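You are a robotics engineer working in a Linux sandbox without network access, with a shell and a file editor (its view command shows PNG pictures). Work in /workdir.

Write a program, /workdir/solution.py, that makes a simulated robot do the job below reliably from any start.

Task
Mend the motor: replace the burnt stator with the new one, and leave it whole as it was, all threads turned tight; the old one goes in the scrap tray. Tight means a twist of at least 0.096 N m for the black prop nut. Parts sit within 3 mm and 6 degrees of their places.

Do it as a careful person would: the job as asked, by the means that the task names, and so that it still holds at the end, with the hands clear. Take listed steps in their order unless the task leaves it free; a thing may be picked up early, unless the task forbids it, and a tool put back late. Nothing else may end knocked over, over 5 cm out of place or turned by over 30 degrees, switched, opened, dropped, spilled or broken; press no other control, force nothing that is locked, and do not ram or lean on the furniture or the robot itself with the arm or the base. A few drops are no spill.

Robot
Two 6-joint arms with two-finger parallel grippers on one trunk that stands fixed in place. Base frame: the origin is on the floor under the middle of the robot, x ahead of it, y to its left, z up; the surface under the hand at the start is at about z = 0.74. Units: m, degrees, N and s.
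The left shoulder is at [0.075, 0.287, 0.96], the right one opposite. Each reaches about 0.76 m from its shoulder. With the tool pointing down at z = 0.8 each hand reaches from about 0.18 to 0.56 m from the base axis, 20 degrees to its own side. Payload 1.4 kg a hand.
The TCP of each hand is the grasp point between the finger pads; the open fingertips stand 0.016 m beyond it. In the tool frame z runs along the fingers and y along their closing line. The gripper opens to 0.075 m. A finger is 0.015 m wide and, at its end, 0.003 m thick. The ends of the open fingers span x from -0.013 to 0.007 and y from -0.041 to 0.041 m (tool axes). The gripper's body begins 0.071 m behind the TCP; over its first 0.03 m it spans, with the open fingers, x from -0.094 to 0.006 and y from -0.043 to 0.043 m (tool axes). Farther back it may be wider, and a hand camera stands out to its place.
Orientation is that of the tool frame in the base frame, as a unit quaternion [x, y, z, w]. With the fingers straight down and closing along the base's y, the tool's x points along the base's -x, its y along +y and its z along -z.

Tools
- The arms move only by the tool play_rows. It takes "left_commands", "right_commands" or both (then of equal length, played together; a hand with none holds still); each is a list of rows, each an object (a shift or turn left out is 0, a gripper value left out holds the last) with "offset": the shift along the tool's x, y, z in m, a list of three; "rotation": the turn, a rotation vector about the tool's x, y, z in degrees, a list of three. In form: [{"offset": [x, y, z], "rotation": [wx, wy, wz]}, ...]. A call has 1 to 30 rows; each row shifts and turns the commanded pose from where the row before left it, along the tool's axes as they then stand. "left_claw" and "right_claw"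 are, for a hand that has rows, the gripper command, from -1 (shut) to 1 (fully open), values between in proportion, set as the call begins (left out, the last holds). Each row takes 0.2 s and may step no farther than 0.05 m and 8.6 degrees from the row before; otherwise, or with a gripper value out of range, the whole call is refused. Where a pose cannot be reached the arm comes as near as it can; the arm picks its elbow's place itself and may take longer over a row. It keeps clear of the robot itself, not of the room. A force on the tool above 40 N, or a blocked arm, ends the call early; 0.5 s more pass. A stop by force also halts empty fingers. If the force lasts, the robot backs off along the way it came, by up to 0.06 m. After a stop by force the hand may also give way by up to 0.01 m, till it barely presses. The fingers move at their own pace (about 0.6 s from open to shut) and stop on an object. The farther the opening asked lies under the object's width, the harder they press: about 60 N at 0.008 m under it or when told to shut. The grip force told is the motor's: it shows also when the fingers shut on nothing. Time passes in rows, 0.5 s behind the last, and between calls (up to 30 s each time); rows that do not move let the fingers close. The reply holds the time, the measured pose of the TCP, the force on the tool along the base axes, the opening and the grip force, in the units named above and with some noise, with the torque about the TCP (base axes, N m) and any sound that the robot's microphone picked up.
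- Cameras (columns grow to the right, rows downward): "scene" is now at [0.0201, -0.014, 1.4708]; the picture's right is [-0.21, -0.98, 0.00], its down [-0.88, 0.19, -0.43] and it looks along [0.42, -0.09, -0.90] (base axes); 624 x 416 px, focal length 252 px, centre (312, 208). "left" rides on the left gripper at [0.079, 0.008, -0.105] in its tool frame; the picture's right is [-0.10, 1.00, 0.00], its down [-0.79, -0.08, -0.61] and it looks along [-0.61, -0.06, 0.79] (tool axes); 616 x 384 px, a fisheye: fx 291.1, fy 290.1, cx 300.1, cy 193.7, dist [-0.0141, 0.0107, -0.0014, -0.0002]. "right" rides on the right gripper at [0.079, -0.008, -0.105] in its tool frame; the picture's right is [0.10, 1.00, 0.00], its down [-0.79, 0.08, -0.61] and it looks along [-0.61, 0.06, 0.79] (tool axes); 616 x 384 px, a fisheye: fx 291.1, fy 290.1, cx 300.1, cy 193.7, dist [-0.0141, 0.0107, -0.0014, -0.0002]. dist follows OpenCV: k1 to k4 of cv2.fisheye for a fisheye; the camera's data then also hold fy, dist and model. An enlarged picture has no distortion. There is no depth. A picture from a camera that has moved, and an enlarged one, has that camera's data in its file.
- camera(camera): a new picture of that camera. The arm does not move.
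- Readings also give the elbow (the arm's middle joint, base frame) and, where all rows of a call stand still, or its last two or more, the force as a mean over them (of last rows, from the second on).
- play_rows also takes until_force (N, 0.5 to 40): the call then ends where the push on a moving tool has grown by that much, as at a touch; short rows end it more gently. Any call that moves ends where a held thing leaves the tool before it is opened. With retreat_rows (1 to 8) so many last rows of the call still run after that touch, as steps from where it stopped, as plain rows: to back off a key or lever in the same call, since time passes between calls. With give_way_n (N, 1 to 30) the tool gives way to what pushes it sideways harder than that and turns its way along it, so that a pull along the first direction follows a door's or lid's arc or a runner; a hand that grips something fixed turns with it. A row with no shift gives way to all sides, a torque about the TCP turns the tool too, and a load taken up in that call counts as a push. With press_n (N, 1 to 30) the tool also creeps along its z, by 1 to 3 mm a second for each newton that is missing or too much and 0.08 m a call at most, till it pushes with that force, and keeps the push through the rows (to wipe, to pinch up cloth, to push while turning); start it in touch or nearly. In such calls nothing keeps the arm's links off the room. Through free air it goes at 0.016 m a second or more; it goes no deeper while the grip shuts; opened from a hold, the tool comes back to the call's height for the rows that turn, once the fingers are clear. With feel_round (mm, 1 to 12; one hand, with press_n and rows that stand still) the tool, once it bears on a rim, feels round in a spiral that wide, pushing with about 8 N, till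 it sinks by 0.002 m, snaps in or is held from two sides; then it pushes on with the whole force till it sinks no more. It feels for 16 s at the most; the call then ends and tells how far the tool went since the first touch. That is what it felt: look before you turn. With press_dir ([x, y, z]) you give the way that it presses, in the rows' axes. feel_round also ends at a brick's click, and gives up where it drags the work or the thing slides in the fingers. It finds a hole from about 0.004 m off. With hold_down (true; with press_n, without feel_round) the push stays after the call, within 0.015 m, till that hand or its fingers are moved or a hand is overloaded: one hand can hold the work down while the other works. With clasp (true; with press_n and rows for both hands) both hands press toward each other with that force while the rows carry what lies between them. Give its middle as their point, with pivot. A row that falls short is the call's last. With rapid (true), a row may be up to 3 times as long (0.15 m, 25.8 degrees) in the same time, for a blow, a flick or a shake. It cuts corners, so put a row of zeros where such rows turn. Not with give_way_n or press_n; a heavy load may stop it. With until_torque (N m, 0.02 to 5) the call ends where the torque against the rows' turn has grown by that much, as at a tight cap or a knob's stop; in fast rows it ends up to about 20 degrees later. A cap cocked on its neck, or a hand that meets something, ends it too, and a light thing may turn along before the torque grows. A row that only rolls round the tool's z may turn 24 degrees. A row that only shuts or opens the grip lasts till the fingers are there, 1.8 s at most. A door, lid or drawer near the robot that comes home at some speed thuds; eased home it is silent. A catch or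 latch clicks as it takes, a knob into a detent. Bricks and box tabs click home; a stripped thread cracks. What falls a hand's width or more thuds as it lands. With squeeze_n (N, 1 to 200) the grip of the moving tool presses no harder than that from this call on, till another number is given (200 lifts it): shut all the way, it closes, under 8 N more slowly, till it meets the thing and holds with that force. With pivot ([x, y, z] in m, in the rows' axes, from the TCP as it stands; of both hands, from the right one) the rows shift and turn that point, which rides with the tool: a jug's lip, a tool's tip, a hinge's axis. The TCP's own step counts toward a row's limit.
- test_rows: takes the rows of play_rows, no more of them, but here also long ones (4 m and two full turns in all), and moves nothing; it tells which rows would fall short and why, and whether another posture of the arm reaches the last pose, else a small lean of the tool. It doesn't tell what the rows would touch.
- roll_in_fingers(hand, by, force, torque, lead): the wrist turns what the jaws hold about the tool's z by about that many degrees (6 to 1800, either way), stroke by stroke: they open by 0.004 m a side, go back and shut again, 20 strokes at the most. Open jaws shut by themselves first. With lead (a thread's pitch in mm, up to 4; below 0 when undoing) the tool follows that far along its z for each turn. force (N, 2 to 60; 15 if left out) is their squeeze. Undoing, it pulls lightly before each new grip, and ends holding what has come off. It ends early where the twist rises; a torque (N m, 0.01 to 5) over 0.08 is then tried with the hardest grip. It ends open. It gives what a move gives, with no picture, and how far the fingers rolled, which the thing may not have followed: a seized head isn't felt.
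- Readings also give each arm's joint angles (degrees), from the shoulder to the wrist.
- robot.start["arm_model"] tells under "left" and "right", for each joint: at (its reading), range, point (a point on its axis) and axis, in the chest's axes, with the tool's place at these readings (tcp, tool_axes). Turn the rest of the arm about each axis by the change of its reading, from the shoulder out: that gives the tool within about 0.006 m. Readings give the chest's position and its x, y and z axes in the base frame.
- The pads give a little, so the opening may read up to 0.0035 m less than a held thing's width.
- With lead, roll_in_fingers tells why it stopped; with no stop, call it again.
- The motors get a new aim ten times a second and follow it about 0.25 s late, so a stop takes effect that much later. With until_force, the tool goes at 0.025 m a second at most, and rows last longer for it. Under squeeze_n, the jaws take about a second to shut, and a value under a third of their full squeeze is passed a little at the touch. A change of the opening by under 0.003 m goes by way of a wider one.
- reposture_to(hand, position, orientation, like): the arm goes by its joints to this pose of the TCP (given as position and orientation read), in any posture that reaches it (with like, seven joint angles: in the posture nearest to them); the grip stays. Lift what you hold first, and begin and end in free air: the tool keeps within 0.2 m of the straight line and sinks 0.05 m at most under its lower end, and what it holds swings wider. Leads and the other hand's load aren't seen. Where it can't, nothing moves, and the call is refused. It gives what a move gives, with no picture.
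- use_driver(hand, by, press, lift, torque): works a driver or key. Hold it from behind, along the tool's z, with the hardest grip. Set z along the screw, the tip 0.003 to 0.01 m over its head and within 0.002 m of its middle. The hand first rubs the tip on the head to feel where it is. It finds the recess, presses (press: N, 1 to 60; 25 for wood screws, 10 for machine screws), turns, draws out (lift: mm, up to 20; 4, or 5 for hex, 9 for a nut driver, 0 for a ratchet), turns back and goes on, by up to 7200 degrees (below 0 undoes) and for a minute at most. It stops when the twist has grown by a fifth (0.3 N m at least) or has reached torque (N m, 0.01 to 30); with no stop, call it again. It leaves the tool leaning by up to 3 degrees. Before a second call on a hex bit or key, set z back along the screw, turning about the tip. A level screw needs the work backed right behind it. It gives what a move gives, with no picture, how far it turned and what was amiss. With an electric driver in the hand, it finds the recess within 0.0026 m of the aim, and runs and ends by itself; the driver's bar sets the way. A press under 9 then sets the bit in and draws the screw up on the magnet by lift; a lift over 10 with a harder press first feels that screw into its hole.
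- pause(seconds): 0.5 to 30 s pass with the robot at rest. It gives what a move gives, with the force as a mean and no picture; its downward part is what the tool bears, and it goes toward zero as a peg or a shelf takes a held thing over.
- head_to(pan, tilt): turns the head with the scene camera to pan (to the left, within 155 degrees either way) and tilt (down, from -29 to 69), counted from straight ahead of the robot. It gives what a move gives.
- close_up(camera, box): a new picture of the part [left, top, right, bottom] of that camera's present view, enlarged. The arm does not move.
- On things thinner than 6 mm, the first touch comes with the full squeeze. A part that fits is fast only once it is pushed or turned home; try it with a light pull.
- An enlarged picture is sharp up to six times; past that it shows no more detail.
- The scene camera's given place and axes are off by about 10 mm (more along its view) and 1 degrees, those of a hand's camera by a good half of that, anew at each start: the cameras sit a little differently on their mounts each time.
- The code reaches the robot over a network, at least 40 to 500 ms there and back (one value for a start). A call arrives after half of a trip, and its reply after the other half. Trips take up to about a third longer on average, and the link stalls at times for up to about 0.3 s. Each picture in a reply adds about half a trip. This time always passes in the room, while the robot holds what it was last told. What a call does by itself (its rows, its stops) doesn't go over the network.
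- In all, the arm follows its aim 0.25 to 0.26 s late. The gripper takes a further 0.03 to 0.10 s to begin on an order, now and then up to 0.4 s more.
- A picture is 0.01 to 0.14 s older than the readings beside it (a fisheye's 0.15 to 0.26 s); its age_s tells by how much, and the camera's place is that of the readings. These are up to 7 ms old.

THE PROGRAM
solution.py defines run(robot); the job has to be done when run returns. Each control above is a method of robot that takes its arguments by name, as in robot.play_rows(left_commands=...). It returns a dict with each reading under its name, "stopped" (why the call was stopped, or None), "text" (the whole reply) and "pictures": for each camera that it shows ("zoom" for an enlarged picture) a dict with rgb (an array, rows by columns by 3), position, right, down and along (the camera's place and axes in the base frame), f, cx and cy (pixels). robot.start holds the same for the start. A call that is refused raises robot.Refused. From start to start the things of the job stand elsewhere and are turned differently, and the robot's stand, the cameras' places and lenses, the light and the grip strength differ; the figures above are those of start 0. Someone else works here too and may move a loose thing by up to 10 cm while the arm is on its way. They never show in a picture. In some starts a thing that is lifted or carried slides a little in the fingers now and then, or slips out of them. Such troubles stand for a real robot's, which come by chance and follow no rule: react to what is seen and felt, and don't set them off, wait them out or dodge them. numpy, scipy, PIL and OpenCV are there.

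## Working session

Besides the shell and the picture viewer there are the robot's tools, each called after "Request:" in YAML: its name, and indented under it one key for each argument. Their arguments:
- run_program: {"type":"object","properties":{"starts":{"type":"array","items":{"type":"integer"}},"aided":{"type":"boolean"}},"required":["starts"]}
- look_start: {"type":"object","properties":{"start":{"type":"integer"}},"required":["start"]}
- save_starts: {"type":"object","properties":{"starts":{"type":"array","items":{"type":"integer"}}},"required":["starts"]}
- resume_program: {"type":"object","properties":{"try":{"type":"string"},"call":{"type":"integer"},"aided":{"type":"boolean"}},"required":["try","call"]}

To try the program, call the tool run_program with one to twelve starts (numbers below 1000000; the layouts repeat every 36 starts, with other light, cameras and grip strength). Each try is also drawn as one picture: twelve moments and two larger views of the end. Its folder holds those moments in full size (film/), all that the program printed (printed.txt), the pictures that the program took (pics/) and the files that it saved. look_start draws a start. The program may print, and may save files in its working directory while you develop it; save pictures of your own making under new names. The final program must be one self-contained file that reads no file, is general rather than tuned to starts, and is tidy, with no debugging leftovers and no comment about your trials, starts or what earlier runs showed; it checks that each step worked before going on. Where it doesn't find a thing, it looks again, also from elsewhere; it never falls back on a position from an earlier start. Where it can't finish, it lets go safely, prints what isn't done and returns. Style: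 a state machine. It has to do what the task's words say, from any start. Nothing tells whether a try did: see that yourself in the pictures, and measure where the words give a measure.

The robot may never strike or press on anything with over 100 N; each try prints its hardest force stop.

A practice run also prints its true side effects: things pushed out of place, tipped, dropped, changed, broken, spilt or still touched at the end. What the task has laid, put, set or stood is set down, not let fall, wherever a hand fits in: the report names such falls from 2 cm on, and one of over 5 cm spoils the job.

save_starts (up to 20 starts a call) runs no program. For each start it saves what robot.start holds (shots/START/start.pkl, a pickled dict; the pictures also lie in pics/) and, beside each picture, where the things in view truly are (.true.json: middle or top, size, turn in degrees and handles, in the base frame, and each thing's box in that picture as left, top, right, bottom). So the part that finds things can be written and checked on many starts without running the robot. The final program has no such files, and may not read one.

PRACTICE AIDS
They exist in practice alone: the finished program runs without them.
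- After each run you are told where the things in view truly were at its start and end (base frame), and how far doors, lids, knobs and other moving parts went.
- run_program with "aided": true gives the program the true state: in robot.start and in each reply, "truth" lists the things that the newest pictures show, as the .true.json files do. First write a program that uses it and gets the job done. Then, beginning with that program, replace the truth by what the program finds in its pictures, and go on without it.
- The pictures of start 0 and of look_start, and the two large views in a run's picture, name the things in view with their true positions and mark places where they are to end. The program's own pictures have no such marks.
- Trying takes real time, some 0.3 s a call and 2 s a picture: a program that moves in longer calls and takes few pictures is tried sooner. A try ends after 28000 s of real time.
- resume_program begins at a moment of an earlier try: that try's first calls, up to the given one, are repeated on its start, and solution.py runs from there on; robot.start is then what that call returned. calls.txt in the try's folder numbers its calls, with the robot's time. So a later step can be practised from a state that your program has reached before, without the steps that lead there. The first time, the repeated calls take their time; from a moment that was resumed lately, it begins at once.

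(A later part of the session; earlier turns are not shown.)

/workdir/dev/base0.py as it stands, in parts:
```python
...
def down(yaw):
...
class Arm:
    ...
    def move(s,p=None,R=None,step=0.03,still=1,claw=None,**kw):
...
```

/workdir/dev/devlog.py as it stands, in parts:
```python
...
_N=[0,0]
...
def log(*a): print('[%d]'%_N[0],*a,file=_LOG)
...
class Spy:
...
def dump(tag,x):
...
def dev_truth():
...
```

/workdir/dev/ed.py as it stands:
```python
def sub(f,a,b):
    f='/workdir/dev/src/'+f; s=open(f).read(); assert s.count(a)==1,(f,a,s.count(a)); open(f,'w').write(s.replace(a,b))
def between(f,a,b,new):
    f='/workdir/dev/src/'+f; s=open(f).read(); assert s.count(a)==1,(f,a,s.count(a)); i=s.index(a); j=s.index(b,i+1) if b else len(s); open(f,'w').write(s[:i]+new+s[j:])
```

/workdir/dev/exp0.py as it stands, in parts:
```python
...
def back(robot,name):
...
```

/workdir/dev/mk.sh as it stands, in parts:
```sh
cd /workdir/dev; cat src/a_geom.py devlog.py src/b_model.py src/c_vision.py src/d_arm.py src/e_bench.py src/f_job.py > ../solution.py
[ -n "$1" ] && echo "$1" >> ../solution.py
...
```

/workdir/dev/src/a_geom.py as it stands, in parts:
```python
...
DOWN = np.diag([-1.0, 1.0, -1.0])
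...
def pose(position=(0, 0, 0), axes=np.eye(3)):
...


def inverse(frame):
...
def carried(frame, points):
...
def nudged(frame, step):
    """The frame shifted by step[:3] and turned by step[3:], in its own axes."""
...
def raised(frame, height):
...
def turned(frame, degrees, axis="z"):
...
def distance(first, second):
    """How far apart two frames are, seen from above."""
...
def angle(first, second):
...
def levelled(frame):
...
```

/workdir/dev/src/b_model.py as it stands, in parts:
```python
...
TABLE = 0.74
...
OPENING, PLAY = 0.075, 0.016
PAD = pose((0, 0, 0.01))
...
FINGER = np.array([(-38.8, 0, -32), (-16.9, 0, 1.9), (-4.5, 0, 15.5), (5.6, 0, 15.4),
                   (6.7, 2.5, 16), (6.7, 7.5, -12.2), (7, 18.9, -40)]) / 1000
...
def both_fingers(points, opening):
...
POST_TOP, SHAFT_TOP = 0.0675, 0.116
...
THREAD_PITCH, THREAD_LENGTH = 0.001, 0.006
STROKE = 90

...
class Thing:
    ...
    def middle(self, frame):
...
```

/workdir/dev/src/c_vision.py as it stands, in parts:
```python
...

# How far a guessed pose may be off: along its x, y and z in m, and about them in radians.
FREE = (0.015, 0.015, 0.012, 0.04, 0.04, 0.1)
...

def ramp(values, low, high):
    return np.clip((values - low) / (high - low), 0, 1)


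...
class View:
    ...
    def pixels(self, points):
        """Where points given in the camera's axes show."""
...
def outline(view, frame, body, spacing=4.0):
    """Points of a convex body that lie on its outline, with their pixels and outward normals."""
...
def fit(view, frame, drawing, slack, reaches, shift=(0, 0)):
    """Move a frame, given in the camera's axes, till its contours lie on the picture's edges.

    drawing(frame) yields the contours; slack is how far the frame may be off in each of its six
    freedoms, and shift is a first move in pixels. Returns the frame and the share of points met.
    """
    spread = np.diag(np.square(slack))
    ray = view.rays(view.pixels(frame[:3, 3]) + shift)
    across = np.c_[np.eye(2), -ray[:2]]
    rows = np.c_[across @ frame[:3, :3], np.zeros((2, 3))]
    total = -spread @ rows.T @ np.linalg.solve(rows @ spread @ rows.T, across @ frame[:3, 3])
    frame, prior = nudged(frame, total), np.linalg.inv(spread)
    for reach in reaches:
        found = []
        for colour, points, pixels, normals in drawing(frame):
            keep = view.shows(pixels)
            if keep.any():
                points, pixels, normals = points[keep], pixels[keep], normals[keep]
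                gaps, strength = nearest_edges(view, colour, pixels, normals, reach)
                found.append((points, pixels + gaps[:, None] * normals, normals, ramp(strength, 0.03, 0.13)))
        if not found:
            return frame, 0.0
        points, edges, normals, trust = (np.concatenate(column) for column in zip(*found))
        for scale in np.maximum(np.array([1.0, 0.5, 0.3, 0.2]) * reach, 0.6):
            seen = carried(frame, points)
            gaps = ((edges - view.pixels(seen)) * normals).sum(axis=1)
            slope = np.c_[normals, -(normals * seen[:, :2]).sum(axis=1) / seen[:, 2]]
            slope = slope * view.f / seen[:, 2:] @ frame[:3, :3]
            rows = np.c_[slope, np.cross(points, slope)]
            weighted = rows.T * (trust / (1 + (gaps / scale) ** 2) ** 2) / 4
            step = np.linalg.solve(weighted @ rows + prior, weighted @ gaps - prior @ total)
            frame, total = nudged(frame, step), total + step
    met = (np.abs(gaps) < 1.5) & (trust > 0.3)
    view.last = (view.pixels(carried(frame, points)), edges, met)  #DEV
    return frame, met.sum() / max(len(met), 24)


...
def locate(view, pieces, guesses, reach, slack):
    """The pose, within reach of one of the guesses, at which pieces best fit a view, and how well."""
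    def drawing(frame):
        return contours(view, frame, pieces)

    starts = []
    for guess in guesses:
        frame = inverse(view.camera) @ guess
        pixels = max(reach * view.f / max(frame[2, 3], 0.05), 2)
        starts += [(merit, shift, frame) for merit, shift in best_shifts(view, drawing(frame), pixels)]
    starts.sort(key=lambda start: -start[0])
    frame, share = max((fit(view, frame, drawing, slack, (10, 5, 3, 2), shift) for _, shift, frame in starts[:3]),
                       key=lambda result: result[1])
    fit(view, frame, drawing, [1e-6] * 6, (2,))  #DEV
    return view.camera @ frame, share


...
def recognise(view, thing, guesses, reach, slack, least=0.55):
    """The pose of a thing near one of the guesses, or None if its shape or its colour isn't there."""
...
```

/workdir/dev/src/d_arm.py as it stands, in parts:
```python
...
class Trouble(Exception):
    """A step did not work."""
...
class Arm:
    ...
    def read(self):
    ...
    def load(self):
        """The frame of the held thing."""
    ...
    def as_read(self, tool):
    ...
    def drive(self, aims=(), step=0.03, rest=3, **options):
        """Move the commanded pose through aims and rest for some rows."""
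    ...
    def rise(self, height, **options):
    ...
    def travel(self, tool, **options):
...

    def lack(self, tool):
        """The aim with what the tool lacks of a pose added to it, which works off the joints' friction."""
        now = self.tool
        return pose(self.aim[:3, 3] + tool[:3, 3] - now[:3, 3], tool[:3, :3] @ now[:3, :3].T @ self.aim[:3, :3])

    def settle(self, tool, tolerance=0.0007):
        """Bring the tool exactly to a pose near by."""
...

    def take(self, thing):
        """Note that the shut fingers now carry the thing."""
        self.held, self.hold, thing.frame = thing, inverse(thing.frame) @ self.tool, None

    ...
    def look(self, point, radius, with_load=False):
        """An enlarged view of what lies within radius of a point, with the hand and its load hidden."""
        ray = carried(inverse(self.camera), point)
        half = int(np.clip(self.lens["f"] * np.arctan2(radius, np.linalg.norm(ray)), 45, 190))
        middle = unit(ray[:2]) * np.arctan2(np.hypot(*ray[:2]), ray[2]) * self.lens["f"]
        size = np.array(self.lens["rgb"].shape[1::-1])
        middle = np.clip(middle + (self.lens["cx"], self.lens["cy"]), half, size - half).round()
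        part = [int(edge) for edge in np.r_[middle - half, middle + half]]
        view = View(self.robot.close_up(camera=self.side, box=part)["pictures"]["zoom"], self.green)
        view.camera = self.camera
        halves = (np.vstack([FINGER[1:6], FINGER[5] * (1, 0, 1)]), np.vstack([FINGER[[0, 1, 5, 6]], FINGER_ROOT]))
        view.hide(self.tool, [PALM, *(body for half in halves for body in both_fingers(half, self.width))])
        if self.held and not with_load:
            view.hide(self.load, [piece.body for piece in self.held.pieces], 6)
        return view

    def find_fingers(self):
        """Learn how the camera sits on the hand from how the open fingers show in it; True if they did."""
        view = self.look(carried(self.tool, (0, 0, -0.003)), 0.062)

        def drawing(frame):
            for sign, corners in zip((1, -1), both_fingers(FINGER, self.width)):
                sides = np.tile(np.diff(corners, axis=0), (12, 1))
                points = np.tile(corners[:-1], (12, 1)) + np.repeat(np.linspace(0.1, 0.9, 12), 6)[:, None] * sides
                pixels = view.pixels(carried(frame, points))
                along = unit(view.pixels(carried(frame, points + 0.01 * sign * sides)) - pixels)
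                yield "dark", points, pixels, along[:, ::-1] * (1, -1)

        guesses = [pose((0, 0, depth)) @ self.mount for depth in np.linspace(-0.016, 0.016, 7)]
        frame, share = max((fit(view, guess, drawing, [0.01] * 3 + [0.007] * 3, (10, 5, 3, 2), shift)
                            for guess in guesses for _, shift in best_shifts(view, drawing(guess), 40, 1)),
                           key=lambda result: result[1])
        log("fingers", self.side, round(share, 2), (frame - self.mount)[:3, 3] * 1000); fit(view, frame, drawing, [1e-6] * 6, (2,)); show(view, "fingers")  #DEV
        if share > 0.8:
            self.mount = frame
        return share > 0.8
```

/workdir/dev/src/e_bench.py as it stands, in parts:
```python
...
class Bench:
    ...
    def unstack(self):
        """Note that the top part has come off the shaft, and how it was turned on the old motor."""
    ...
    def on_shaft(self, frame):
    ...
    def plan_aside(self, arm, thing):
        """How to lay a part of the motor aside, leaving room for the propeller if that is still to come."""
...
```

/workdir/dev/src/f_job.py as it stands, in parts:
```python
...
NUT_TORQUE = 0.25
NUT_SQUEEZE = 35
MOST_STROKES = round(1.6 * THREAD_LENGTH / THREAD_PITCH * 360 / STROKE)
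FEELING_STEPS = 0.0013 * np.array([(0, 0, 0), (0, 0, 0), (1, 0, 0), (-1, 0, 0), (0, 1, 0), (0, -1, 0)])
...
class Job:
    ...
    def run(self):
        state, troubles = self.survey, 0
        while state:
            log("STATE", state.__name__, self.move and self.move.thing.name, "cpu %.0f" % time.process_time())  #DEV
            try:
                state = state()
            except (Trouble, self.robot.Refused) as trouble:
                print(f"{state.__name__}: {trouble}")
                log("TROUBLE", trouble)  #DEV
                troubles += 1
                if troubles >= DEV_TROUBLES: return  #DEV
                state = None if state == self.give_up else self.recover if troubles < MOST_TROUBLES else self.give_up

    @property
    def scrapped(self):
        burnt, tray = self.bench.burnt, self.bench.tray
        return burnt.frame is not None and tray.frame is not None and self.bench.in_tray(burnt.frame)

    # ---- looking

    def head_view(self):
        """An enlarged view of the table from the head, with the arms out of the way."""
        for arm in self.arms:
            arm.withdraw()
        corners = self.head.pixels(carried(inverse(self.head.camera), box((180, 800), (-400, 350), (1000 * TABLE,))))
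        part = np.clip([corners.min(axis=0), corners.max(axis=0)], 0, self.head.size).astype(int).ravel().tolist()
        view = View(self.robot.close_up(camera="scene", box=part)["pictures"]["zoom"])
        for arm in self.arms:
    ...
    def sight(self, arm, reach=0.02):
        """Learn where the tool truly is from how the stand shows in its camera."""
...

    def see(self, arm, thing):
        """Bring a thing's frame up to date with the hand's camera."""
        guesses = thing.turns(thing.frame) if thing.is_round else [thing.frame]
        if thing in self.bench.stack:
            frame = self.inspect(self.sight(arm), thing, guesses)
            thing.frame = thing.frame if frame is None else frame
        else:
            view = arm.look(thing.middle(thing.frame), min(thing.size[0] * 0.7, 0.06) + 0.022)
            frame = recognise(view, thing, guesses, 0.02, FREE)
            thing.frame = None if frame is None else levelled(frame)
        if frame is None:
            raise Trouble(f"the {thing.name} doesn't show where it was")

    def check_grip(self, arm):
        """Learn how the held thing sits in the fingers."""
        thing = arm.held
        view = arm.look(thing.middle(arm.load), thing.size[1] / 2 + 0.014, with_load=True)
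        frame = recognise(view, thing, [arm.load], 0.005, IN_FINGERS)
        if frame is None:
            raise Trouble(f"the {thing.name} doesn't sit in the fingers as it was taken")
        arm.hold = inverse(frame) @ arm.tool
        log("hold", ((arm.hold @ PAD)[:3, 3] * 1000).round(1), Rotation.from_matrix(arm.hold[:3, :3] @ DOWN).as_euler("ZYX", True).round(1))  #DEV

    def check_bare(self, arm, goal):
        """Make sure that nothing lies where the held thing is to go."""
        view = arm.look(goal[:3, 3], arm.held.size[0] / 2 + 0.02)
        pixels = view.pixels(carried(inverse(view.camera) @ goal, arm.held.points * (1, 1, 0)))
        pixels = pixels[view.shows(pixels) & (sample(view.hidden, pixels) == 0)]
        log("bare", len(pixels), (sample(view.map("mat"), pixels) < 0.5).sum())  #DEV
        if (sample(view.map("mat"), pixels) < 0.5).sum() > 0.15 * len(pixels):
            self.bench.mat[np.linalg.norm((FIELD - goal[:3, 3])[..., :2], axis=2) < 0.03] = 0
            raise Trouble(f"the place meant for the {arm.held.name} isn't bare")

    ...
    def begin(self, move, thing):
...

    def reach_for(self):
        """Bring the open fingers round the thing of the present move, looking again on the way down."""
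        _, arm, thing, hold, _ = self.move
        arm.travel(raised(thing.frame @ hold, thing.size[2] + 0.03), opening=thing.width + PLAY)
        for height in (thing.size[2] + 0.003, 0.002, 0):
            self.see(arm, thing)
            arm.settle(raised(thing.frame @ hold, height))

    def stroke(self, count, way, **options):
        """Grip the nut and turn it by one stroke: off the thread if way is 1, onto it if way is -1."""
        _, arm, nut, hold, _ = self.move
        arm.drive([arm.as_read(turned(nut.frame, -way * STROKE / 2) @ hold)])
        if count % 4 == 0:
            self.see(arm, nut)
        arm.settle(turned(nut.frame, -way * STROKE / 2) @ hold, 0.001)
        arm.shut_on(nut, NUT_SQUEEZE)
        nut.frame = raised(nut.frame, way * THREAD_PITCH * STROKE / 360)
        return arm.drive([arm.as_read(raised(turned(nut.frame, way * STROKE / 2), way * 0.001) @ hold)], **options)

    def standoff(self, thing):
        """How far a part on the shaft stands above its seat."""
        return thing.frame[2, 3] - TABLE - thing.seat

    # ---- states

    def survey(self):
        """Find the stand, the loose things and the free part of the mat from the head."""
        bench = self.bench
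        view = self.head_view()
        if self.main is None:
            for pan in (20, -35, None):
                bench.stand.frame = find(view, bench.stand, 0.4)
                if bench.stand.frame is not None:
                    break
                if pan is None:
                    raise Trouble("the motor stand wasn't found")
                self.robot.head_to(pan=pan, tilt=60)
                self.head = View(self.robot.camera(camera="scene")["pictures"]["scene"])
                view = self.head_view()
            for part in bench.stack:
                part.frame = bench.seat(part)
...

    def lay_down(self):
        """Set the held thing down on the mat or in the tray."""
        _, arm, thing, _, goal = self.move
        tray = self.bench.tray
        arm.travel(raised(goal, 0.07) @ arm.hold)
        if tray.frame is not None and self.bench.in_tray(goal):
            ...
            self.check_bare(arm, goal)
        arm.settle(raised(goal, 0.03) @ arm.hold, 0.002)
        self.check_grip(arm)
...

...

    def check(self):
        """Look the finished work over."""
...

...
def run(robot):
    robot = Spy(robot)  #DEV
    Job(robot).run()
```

View /tmp/m.png

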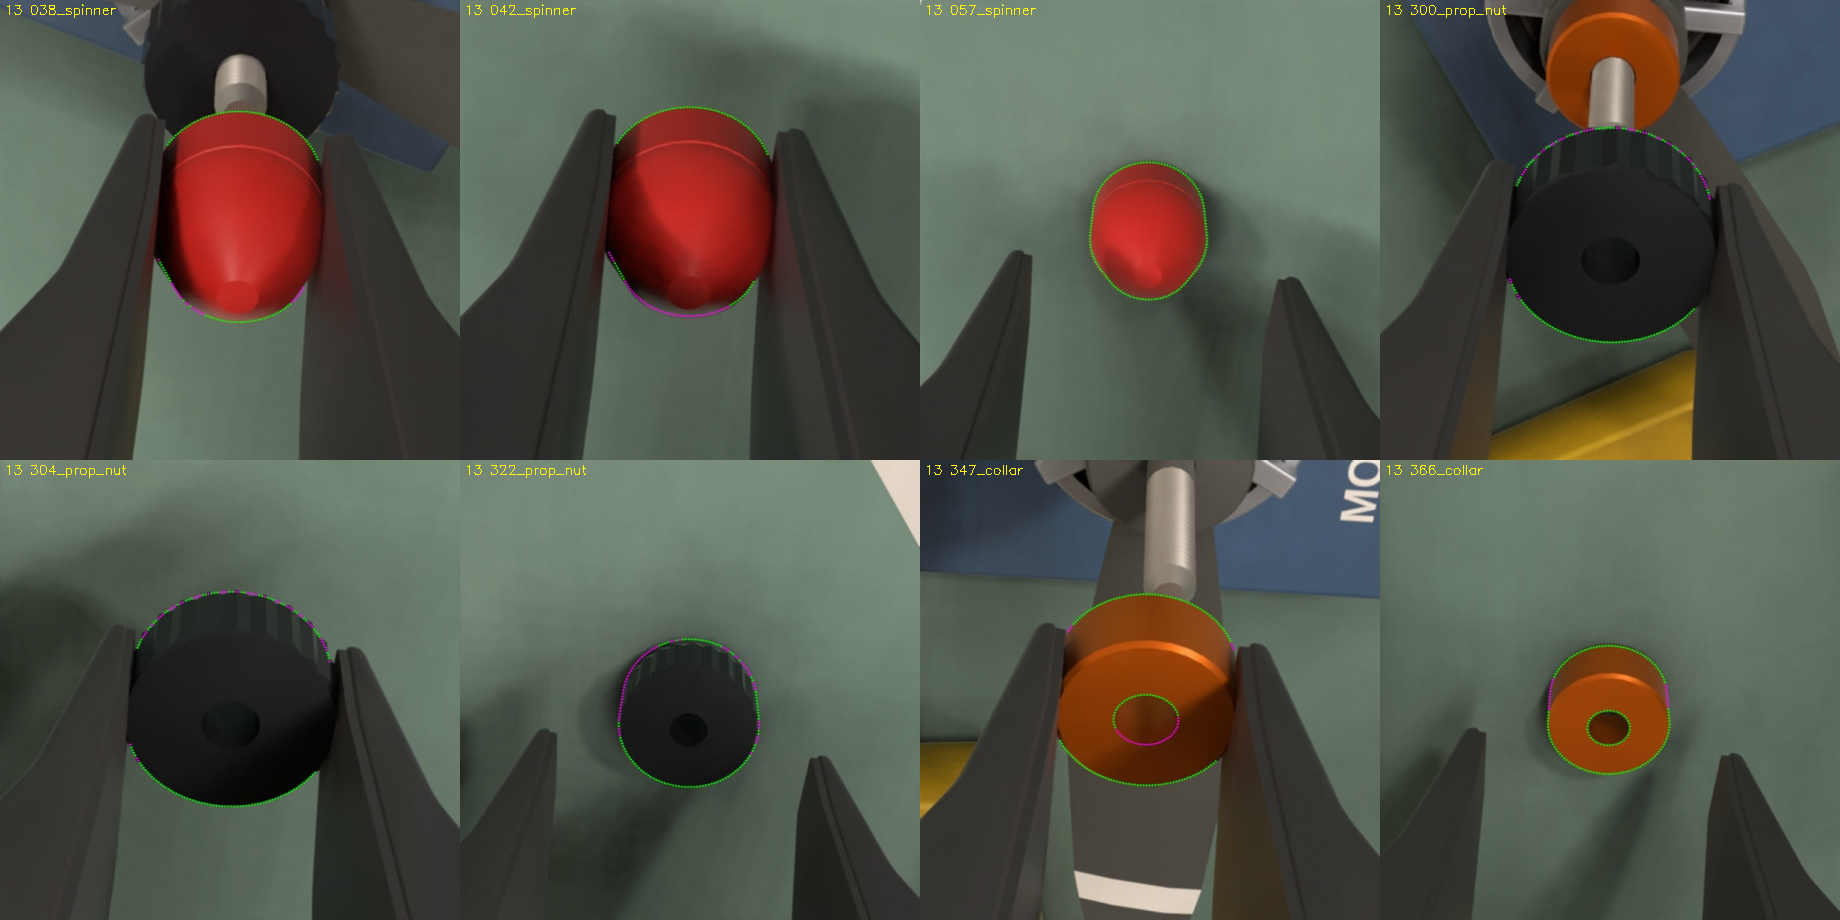

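```bash
cd /workdir/dev; python3 - <<'EOF'
from ed import *
between('c_vision.py','# How far a guessed pose','def ramp','''# How far a guessed pose may be off, along its x, y and z in m and about them in radians,
# and by how many pixels shade and blur may swell the outline.
FREE = (0.015, 0.015, 0.012, 0.04, 0.04, 0.1, 0.01)
STANDING = (0.004, 0.004, 0.0004, 0.01, 0.01, 0.08, 1.5)
SLID = (0.003, 0.003, 0.003, 0.15, 0.15, 0.15, 0.7)
ON_SHAFT = (0.0004, 0.0004, 0.005, 0.005, 0.005, 0.1, 1.0)
MOUNTED = (0.01, 0.01, 0.01, 0.007, 0.007, 0.007, 0.01)


''')
sub('c_vision.py','''slack is how far the frame may be off in each of its six
    freedoms, and shift is a first move in pixels. Returns the frame and the share of points met.''','''slack is how far the frame may be off, and shift is a first
    move in pixels. Returns the frame and the share of the contours' points that met an edge.''')
sub('c_vision.py','np.zeros((2, 3))]','np.zeros((2, 4))]')
sub('c_vision.py','''    frame, prior = nudged(frame, total), np.linalg.inv(spread)''','''    frame, prior = nudged(frame, total[:6]), np.linalg.inv(spread)''')
sub('c_vision.py','''* normals).sum(axis=1)
            slope''','''* normals).sum(axis=1) - total[6]
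            slope''')
sub('c_vision.py','np.cross(points, slope)]','np.cross(points, slope), np.ones(len(points))]')
sub('c_vision.py','nudged(frame, step), total','nudged(frame, step[:6]), total')
sub('c_vision.py','[1e-6] * 6','[1e-6] * 6 + [slack[6]]')
sub('d_arm.py','[1e-6] * 6','[1e-6] * 7')
sub('d_arm.py','[0.01] * 3 + [0.007] * 3','MOUNTED')
sub('d_arm.py',', 45, 190))',', 90, 190))')
sub('b_model.py','STROKE = 90','STROKE = 120')
between('d_arm.py','    def lack(','    def take(','''    def settle(self, tool, tolerance=0.001):
        """Bring the tool to a pose near by, adding to the command what the joints' friction holds back."""
        aim = self.as_read(tool)
        if distance(aim, self.read) < 0.003 and abs((aim - self.read)[2, 3]) < 0.007:
            aim = pose((self.aim - self.read)[:3, 3]) @ aim
        for _ in range(7):
            if np.linalg.norm((tool - self.tool)[:3, 3] * (1, 1, 0.6)) < tolerance and angle(tool, self.tool) < 2:
                return
            self.drive([aim], step=0.008, rest=2)
            if np.linalg.norm((self.aim - self.read)[:3, 3]) > 0.009:
                self.drive([self.read])
                raise Trouble(f"something is in the way of the {self.side} hand")
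            aim = pose(0.6 * (tool - self.tool)[:3, 3]) @ aim

    def probe(self, way, force, step=0.0015, lead=0.0, over=None):
        """Creep up by way, or down if it is negative; True if that force held the hand back and it eased off.

        The first lead of the way is gone in one move. With over, the tool is kept above that pose.
        """
        sign, start = np.sign(way), self.read[2, 3]
        free, lag = self.push, (self.read - self.aim)[2, 3]
        stride = max(lead, step)
        while sign * (self.read[2, 3] - start) < abs(way):
            height = self.read[2, 3]
            aside = np.zeros(2) if over is None else 0.4 * (over - self.tool)[:2, 3]
            self.drive([pose((*aside, sign * stride)) @ self.aim], step=0.004, rest=2)
            overshoot = (self.read - self.aim)[2, 3] - lag
            stuck = sign * (self.read[2, 3] - height) < stride - 0.3 * step
            if sign * (free - self.push) > (force if stuck else 2 * force) or abs(overshoot) > 0.015:
                self.drive([raised(self.aim, overshoot)], rest=2)
                return True
            stride = step
        return False

    def shut_on(self, thing, squeeze=200):
        self.drive(rest=2, opening=0, squeeze_n=squeeze)
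        if abs(self.width - thing.width) > 0.0018:
            width = self.width
            self.open_round(thing)
            raise Trouble(f"the fingers shut to {width * 1000:.1f} mm, which is not the {thing.name}'s width")

    def open_round(self, thing):
        self.held = None
        self.drive(rest=1, opening=thing.width + PLAY)

''')
sub('d_arm.py','''    @property
    def width(self):''','''    @property
    def tips(self):
        """The height of the fingertips."""
        return carried(self.tool, np.vstack(both_fingers(FINGER, self.width)))[:, 2].min()

    @property
    def width(self):''')
sub('f_job.py','def see(self, arm, thing):','def see(self, arm, thing, slack=FREE):')
sub('f_job.py','recognise(view, thing, guesses, 0.02, FREE)','recognise(view, thing, guesses, 1.5 * slack[0], slack)')
between('f_job.py','    def check_grip','    def check_bare','''    def check_grip(self, arm, just_taken=False):
        """Learn how the held thing sits in the fingers; True if it has slid since the last look."""
        thing = arm.held
        view = arm.look(thing.middle(arm.load), 0.04, with_load=True)
        frame = recognise(view, thing, [arm.load], 0.005, STANDING)
        slid = frame is None or not just_taken and distance(frame, arm.load) > 0.0006
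        if slid:
            log("SLID"); dump("slid", (view.picture, view.camera, view.hidden, view.green, arm.load, arm.tool))  #DEV
            frame = recognise(view, thing, [arm.load], 0.008, SLID)
        if frame is None:
            raise Trouble(f"the {thing.name} doesn't sit in the fingers as it was taken")
        arm.hold = inverse(frame) @ arm.tool
        log("hold", ((arm.hold @ PAD)[:3, 3] * 1000).round(1), Rotation.from_matrix(arm.hold[:3, :3] @ DOWN).as_euler("ZYX", True).round(1))  #DEV
        return slid

''')
between('f_job.py','    def reach_for','    def standoff','''    def reach_for(self):
        """Bring the open fingers round the thing of the present move, looking again on the way down."""
        _, arm, thing, hold, _ = self.move
        arm.travel(raised(thing.frame @ hold, thing.size[2] + 0.02), opening=thing.width + PLAY)
        self.see(arm, thing)
        arm.settle(raised(thing.frame @ hold, thing.size[2] + 0.003), 0.003)
        if thing in self.bench.stack:
            arm.settle(raised(thing.frame @ hold, 0.002), 0.003)
        elif arm.probe(-thing.size[2] - 0.014, 3, 0.002, thing.size[2]):
            log("floor %.1f" % (1000 * (arm.tips - thing.frame[2, 3])))  #DEV
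            if arm.tips > thing.frame[2, 3] + 0.007:
                raise Trouble(f"the fingers met something on their way down beside the {thing.name}")
            thing.frame = raised(thing.frame, arm.tips - thing.frame[2, 3])
        else:
            raise Trouble(f"the table wasn't felt beside the {thing.name}")
        self.see(arm, thing, STANDING)
        arm.settle(thing.frame @ hold)

    def strokes(self, way, **options):
        """Turn the nut stroke by stroke: off the thread if way is 1, onto it if way is -1.

        After each stroke, with the fingers still shut, yields whether the twist stopped it.
        """
        _, arm, nut, hold, _ = self.move
        lead = way * THREAD_PITCH * STROKE / 360

        def end(side):
            return turned(nut.frame, side * way * STROKE / 2) @ hold

        self.reach_for()
        arm.drive([arm.as_read(end(1))])
        for count in range(MOST_STROKES):
            if count % 6 == 0:
                self.see(arm, nut)
                finish = arm.as_read(end(1))
            arm.drive([arm.as_read(end(-1))], rest=2)
            if count % 6 == 0:
                self.see(arm, nut)
            arm.settle(end(-1), 0.0015)
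            arm.shut_on(nut, NUT_SQUEEZE)
            nut.frame, finish = raised(nut.frame, lead), raised(finish, lead)
            yield arm.drive([finish], rest=2, **options)
            arm.open_round(nut)

    def lift_off(self, arm, thing):
        """Pull lightly at the gripped top part of the motor, and lift it off if it comes; True if it did."""
        hold = inverse(thing.frame) @ arm.tool
        if arm.probe(0.003, 4.5, 0.0012):
            return False
        self.bench.unstack()
        thing.frame = arm.tool @ inverse(hold)
        arm.take(thing)
        arm.rise(TABLE + SHAFT_TOP + 0.012 - arm.load[2, 3], step=0.006, opening=0, squeeze_n=200)
        self.check_grip(arm, just_taken=True)
        return True

''')
between('f_job.py','''        if thing in self.bench.stack:
            tool = arm.tool''','    def lay_down','''        if thing not in self.bench.stack:
            arm.take(thing)
            arm.rise(0.025, step=0.01)
            self.check_grip(arm, just_taken=True)
        elif not self.lift_off(arm, thing):
            arm.open_round(thing)
            raise Trouble(f"the {thing.name} doesn't come off")
        return self.put_on if self.bench.on_shaft(goal) else self.lay_down

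''')
between('f_job.py','        arm.settle(raised(goal, 0.03)','    def check(self)','''        arm.drive([arm.as_read(raised(goal, 0.025) @ arm.hold)], step=0.015)
        if self.check_grip(arm):
            arm.drive([arm.as_read(raised(goal, 0.025) @ arm.hold)])
        if not arm.probe(-0.04, 3, 0.002, 0.019):
            raise Trouble(f"nothing was felt under the {thing.name}")
        log("floor %.1f" % (1000 * (arm.load - goal)[2, 3]))  #DEV
        thing.frame = levelled(arm.load)
        arm.open_round(thing)
        arm.rise(thing.size[2] + 0.015, step=0.01)
        self.see(arm, thing, STANDING)
        return self.choose

    def put_on(self):
        """Thread the held part onto the shaft and seat it."""
        _, arm, thing, _, seat = self.move
        arm.travel(raised(seat, SHAFT_TOP + 0.012 - thing.seat) @ arm.hold)
        for gate in thing.gates:
            for step in FEELING_STEPS:
                entry = pose(step) @ raised(seat, gate - thing.seat)
                self.sight(arm)
                arm.settle(raised(entry, 0.007) @ arm.hold, 0.002)
                self.check_grip(arm)
                self.sight(arm)
                arm.settle(raised(entry, 0.002) @ arm.hold, 0.0006)
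                dev_truth()  #DEV
                if not arm.probe(-0.0055, 3, 0.0012, over=entry @ arm.hold):
                    break
                log("MISS")  #DEV
                arm.rise(0.009, step=0.005)
            else:
                raise Trouble(f"the {thing.name} doesn't go onto the shaft")
        rest = raised(seat, THREAD_LENGTH if thing is self.bench.nut else 0)
        way = (arm.load - rest)[2, 3]
        arm.probe(-way - 0.005, 12 if thing is self.bench.spinner else 4, lead=way - 0.002)
        log("seat %.1f" % (1000 * (arm.load - rest)[2, 3]))  #DEV
        if abs(arm.load[2, 3] - rest[2, 3]) > 0.003:
            raise Trouble(f"the {thing.name} stopped {(arm.load - rest)[2, 3] * 1000:.1f} mm above its seat")
        thing.frame = rest
        self.bench.stack.append(thing)
        arm.open_round(thing)
        arm.rise(thing.size[2] + 0.015, step=0.01)
        self.see(arm, thing)
        return self.choose

    def loosen(self):
        """Turn the nut off its thread, and keep hold of it once a light pull lifts it."""
        _, arm, nut, _, _ = self.move
        for _ in self.strokes(1):
            if self.standoff(nut) > THREAD_LENGTH - 0.0003 and self.lift_off(arm, nut):
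                self.begin(self.bench.plan_aside(arm, nut), nut)
                return self.lay_down
        raise Trouble("the nut doesn't come off its thread")

    def tighten(self):
        """Turn the nut down till it resists with the wanted twist on its seat."""
        _, arm, nut, _, _ = self.move
        for resisted in self.strokes(-1, until_torque=NUT_TORQUE):
            if resisted:
                arm.open_round(nut)
                self.see(arm, nut)
                if self.standoff(nut) < 0.001:
                    self.tight = True
                    return self.choose
        raise Trouble("the nut doesn't get tight")

''')
sub('f_job.py','''            try:
                state = state()''','''            dev_keep(self, state)  #DEV
            try:
                state = state()''')
sub('f_job.py','''    robot = Spy(robot)  #DEV
''','''    robot = Spy(robot)  #DEV
    if robot.start["t"] > 0: return dev_resume(robot)  #DEV
''')
sub('f_job.py','''        state, troubles = self.survey, 0
''','''        state, troubles = self.survey, 0
        state = getattr(self, getattr(self, "dev_state", "survey"))  #DEV
''')
EOF
cat >> devlog.py <<'EOF'
RESUME=None
import io
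class _P(pickle.Pickler):
    def persistent_id(s,o):
        if isinstance(o,Spy): return 'robot'
        if isinstance(o,type) and globals().get(o.__name__) is o and o.__name__ in('Job','Arm','Bench','Thing','View','Piece','Move','Place'): return o.__name__
def dev_keep(job,state):
    job.dev_state=state.__name__; job.arms[0].readings.pop('pictures',None); os.makedirs('st',exist_ok=True)
    with open('st/%04d.pkl'%_N[0],'wb') as f: _P(f).dump(job)
def dev_load(f,robot):
    class U(pickle.Unpickler):
        def persistent_load(s,n): return robot if n=='robot' else globals()[n]
    return U(open(f,'rb')).load()
def dev_resume(robot):
    job=dev_load('/workdir/runs/%s/st/%04d.pkl'%RESUME,robot); _N[0]=RESUME[1]; job.run()
EOF
sh mk.sh 'DEV_TROUBLES=3'
```

```text
(no output)
```

Request:
run_program:
  starts: [13,22,12,10]
  aided: true

```text
start 13: the program ran to its end; ended at 34 s after 22 calls; force stops 0; side effects: none; picture: runs/023_start13/film.png
truly, at the start (base frame, m): motor test stand middle [0.399, -0.198, 0.798], turned -95.0 degrees; stator middle [0.345, 0.002, 0.748], turned -134.0 degrees; motor bell middle [0.399, -0.198, 0.805], turned -95.0 degrees; long propeller middle [0.399, -0.198, 0.821], turned -5.0 degrees; orange collar middle [0.399, -0.198, 0.83], turned -95.0 degrees; black prop nut middle [0.399, -0.198, 0.841], turned -95.0 degrees; red spinner middle [0.399, -0.198, 0.858], turned -95.0 degrees; burnt stator middle [0.399, -0.198, 0.794], turned -95.0 degrees; scrap top [0.479, -0.022, 0.744], turned 94.0 degrees; red motor arm middle [0.34, -0.47, 0.76], turned -45.0 degrees; silver motor arm middle [0.296, -0.514, 0.76], turned -45.0 degrees; silver motor arm middle [0.252, -0.557, 0.76],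 turned -45.0 degrees; blue flight controller middle [0.439, -0.577, 0.744], turned -135.0 degrees; red motor arm middle [0.208, -0.601, 0.76], turned -45.0 degrees; scrap tray middle [0.479, -0.022, 0.752], turned 94.0 degrees; motor leaflet middle [0.702, -0.248, 0.873], turned -130.0 degrees
truly, at the end (base frame, m): motor test stand middle [0.399, -0.198, 0.798], turned -95.0 degrees; stator middle [0.345, 0.002, 0.748], turned -134.0 degrees; motor bell middle [0.399, -0.198, 0.805], turned -95.0 degrees; long propeller middle [0.399, -0.198, 0.821], turned -5.0 degrees; orange collar middle [0.399, -0.198, 0.83], turned -95.0 degrees; black prop nut middle [0.399, -0.198, 0.841], turned -95.0 degrees; red spinner middle [0.399, -0.198, 0.858], turned -95.0 degrees; burnt stator middle [0.399, -0.198, 0.794], turned -95.0 degrees; scrap top [0.479, -0.022, 0.744], turned 94.0 degrees; red motor arm middle [0.34, -0.47, 0.76], turned -45.0 degrees; scrap tray middle [0.479, -0.022, 0.752], turned 94.0 degrees; silver motor arm middle [0.296, -0.514, 0.76], turned -45.0 degrees; silver motor arm middle [0.252, -0.557, 0.76], turned -45.0 degrees; blue flight controller middle [0.439, -0.577, 0.744], turned -135.0 degrees; motor leaflet middle [0.702, -0.248, 0.873], turned -130.0 degrees; red motor arm middle [0.208, -0.601, 0.76], turned -45.0 degrees
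survey: the stand doesn't show where it was
survey: the stand doesn't show where it was
survey: the stand doesn't show where it was

start 22: the program ran to its end; ended at 536 s after 287 calls; force stops 0; side effects: none; picture: runs/023_start22/film.png
truly, at the start (base frame, m): motor test stand middle [0.482, -0.08, 0.798], turned -111.0 degrees; stator middle [0.388, 0.042, 0.748], turned -158.0 degrees; motor bell middle [0.482, -0.08, 0.805], turned -111.0 degrees; long propeller middle [0.482, -0.08, 0.821], turned -21.0 degrees; orange collar middle [0.482, -0.08, 0.83], turned -111.0 degrees; black prop nut middle [0.482, -0.08, 0.841], turned -111.0 degrees; red spinner middle [0.482, -0.08, 0.858], turned -111.0 degrees; burnt stator middle [0.482, -0.08, 0.794], turned -111.0 degrees; scrap top [0.624, 0.161, 0.744], turned -135.0 degrees; red motor arm middle [0.41, -0.399, 0.76], turned -45.0 degrees; motor leaflet middle [0.656, -0.217, 0.873], turned -135.0 degrees; silver motor arm middle [0.367, -0.443, 0.76], turned -45.0 degrees; silver motor arm middle [0.323, -0.487, 0.76], turned -45.0 degrees
truly, at the end (base frame, m): motor test stand middle [0.482, -0.08, 0.798], turned -111.0 degrees; stator middle [0.388, 0.042, 0.748], turned -158.0 degrees; motor bell middle [0.389, -0.222, 0.751], turned -107.0 degrees; long propeller middle [0.35, -0.14, 0.745], turned -110.0 degrees; orange collar middle [0.351, -0.019, 0.744], turned -135.0 degrees; black prop nut middle [0.334, -0.074, 0.746], turned -84.0 degrees; red spinner middle [0.383, -0.062, 0.75], turned -78.0 degrees; burnt stator middle [0.482, -0.08, 0.794], turned -111.0 degrees; scrap top [0.624, 0.161, 0.744], turned -135.0 degrees; motor leaflet middle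 [0.656, -0.217, 0.873], turned -135.0 degrees; scrap tray middle [0.624, 0.161, 0.752], turned -135.0 degrees; red motor arm middle [0.41, -0.399, 0.76], turned -45.0 degrees; silver motor arm middle [0.367, -0.443, 0.76], turned -45.0 degrees; blue flight controller middle [0.509, -0.506, 0.744], turned -135.0 degrees
pick_up: the burnt stator doesn't show where it was
pick_up: the burnt stator doesn't show where it was
pick_up: the burnt stator doesn't show where it was

start 12: the program ran to its end; ended at 1017 s after 596 calls; force stops 0; side effects: none; picture: runs/023_start12/film.png
truly, at the start (base frame, m): motor test stand middle [0.428, 0.034, 0.798], turned -137.0 degrees; stator middle [0.665, 0.037, 0.748], turned -81.0 degrees; motor bell middle [0.428, 0.034, 0.805], turned -137.0 degrees; long propeller middle [0.428, 0.034, 0.821], turned -47.0 degrees; orange collar middle [0.428, 0.034, 0.83], turned -137.0 degrees; black prop nut middle [0.428, 0.034, 0.841], turned -137.0 degrees; red spinner middle [0.428, 0.034, 0.858], turned -137.0 degrees; burnt stator middle [0.428, 0.034, 0.794], turned -137.0 degrees; scrap top [0.589, 0.196, 0.744], turned -135.0 degrees; silver motor arm middle [0.287, -0.451, 0.76], turned -45.0 degrees; red motor arm middle [0.243, -0.495, 0.76], turned -45.0 degrees; silver motor arm middle [0.331, -0.408, 0.76], turned -45.0 degrees; red motor arm middle [0.375, -0.364, 0.76], turned -45.0 degrees; green canopy middle [0.424, -0.535, 0.75], turned -135.0 degrees; green power board middle [0.364, -0.595, 0.748], turned -135.0 degrees; blue flight controller middle [0.474, -0.471, 0.744], turned -135.0 degrees
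truly, at the end (base frame, m): motor test stand middle [0.428, 0.034, 0.798], turned -137.0 degrees; stator middle [0.428, 0.034, 0.794], turned -26.0 degrees; motor bell middle [0.428, 0.034, 0.805], turned -136.0 degrees; long propeller middle [0.428, 0.034, 0.821], turned -47.0 degrees; orange collar middle [0.429, 0.033, 0.83], turned -137.0 degrees; black prop nut middle [0.482, 0.194, 0.746], turned 51.0 degrees; red spinner middle [0.446, 0.166, 0.75], turned -61.0 degrees; burnt stator middle [0.586, 0.195, 0.752], turned -113.0 degrees; scrap top [0.589, 0.196, 0.744], turned -135.0 degrees; scrap tray middle [0.589, 0.196, 0.752], turned -135.0 degrees; silver motor arm middle [0.287, -0.451, 0.76], turned -45.0 degrees; red motor arm middle [0.243, -0.495, 0.76], turned -45.0 degrees; silver motor arm middle [0.331, -0.408, 0.76], turned -45.0 degrees; red motor arm middle [0.375, -0.364, 0.76], turned -45.0 degrees; green canopy middle [0.424, -0.535, 0.75], turned -135.0 degrees; green power board middle [0.364, -0.595, 0.748], turned -135.0 degrees
pick_up: the bell doesn't come off
pick_up: the burnt stator doesn't show where it was
pick_up: the prop nut doesn't show where it was

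start 10: the program ran to its end; ended at 538 s after 291 calls; force stops 0; side effects: none; picture: runs/023_start10/film.png
truly, at the start (base frame, m): motor test stand middle [0.386, -0.17, 0.798], turned -177.0 degrees; stator middle [0.187, -0.264, 0.748], turned -74.0 degrees; motor bell middle [0.386, -0.17, 0.805], turned -177.0 degrees; long propeller middle [0.386, -0.17, 0.821], turned -87.0 degrees; orange collar middle [0.386, -0.17, 0.83], turned -177.0 degrees; black prop nut middle [0.386, -0.17, 0.841], turned -177.0 degrees; red spinner middle [0.386, -0.17, 0.858], turned -177.0 degrees; burnt stator middle [0.386, -0.17, 0.794], turned -177.0 degrees; scrap top [0.483, 0.019, 0.744], turned -135.0 degrees; motor leaflet middle [0.535, -0.345, 0.873], turned -134.0 degrees; scrap tray middle [0.483, 0.019, 0.752], turned -135.0 degrees; red motor arm middle [0.269, -0.54, 0.76], turned -45.0 degrees; silver motor arm middle [0.225, -0.584, 0.76], turned -45.0 degrees
truly, at the end (base frame, m): motor test stand middle [0.386, -0.17, 0.798], turned -177.0 degrees; stator middle [0.187, -0.264, 0.748], turned -74.0 degrees; motor bell middle [0.386, -0.17, 0.805], turned -177.0 degrees; long propeller middle [0.304, -0.077, 0.745], turned -50.0 degrees; orange collar middle [0.423, -0.071, 0.744], turned -136.0 degrees; black prop nut middle [0.309, -0.274, 0.746], turned -75.0 degrees; red spinner middle [0.376, -0.075, 0.75], turned 180.0 degrees; burnt stator middle [0.386, -0.17, 0.794], turned -177.0 degrees; scrap top [0.483, 0.019, 0.744], turned -135.0 degrees; scrap tray middle [0.483, 0.019, 0.752], turned -135.0 degrees; motor leaflet middle [0.535, -0.345, 0.873], turned -134.0 degrees
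pick_up: the spinner doesn't come off
pick_up: the spinner doesn't come off
lay_down: the propeller doesn't show where it was
```

```bash
cd /workdir/dev; wc -l src/*; cat mk.sh ed.py m.py; ls /workdir/runs | tail -12
```

```text
  108 src/a_geom.py
  111 src/b_model.py
  293 src/c_vision.py
  255 src/d_arm.py
  203 src/e_bench.py
  392 src/f_job.py
 1362 total
cd /workdir/dev; cat src/a_geom.py devlog.py src/b_model.py src/c_vision.py src/d_arm.py src/e_bench.py src/f_job.py > ../solution.py
[ -n "$1" ] && echo "$1" >> ../solution.py
python3 -c "import ast;ast.parse(open('/workdir/solution.py').read())"
def sub(f,a,b):
    f='/workdir/dev/src/'+f; s=open(f).read(); assert s.count(a)==1,(f,a,s.count(a)); open(f,'w').write(s.replace(a,b))
def between(f,a,b,new):
    f='/workdir/dev/src/'+f; s=open(f).read(); assert s.count(a)==1,(f,a,s.count(a)); i=s.index(a); j=s.index(b,i+1) if b else len(s); open(f,'w').write(s[:i]+new+s[j:])
import sys,glob,cv2,os
sys.path.insert(0,'/workdir/dev')
from u import tile
sz=int(sys.argv[1]);fs=[f for a in sys.argv[2:] for f in sorted(glob.glob(a))]
ims=[]
for f in fs:
    im=cv2.imread(f)[...,::-1];im=cv2.resize(im,(sz,sz*im.shape[0]//im.shape[1]),interpolation=cv2.INTER_AREA);cv2.putText(im,os.path.abspath(f).split('start')[-1].replace('/dbg/',' ')[:-4],(4,14),0,.45,(255,255,0),1);ims.append(im)
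if os.path.exists('/tmp/m.png'): os.remove('/tmp/m.png')
tile(ims,max(1,1850//sz))
019_start13
020_start13
021_start1
021_start13
021_start3
021_start4
022_start17
022_start6
023_start10
023_start12
023_start13
023_start22
```

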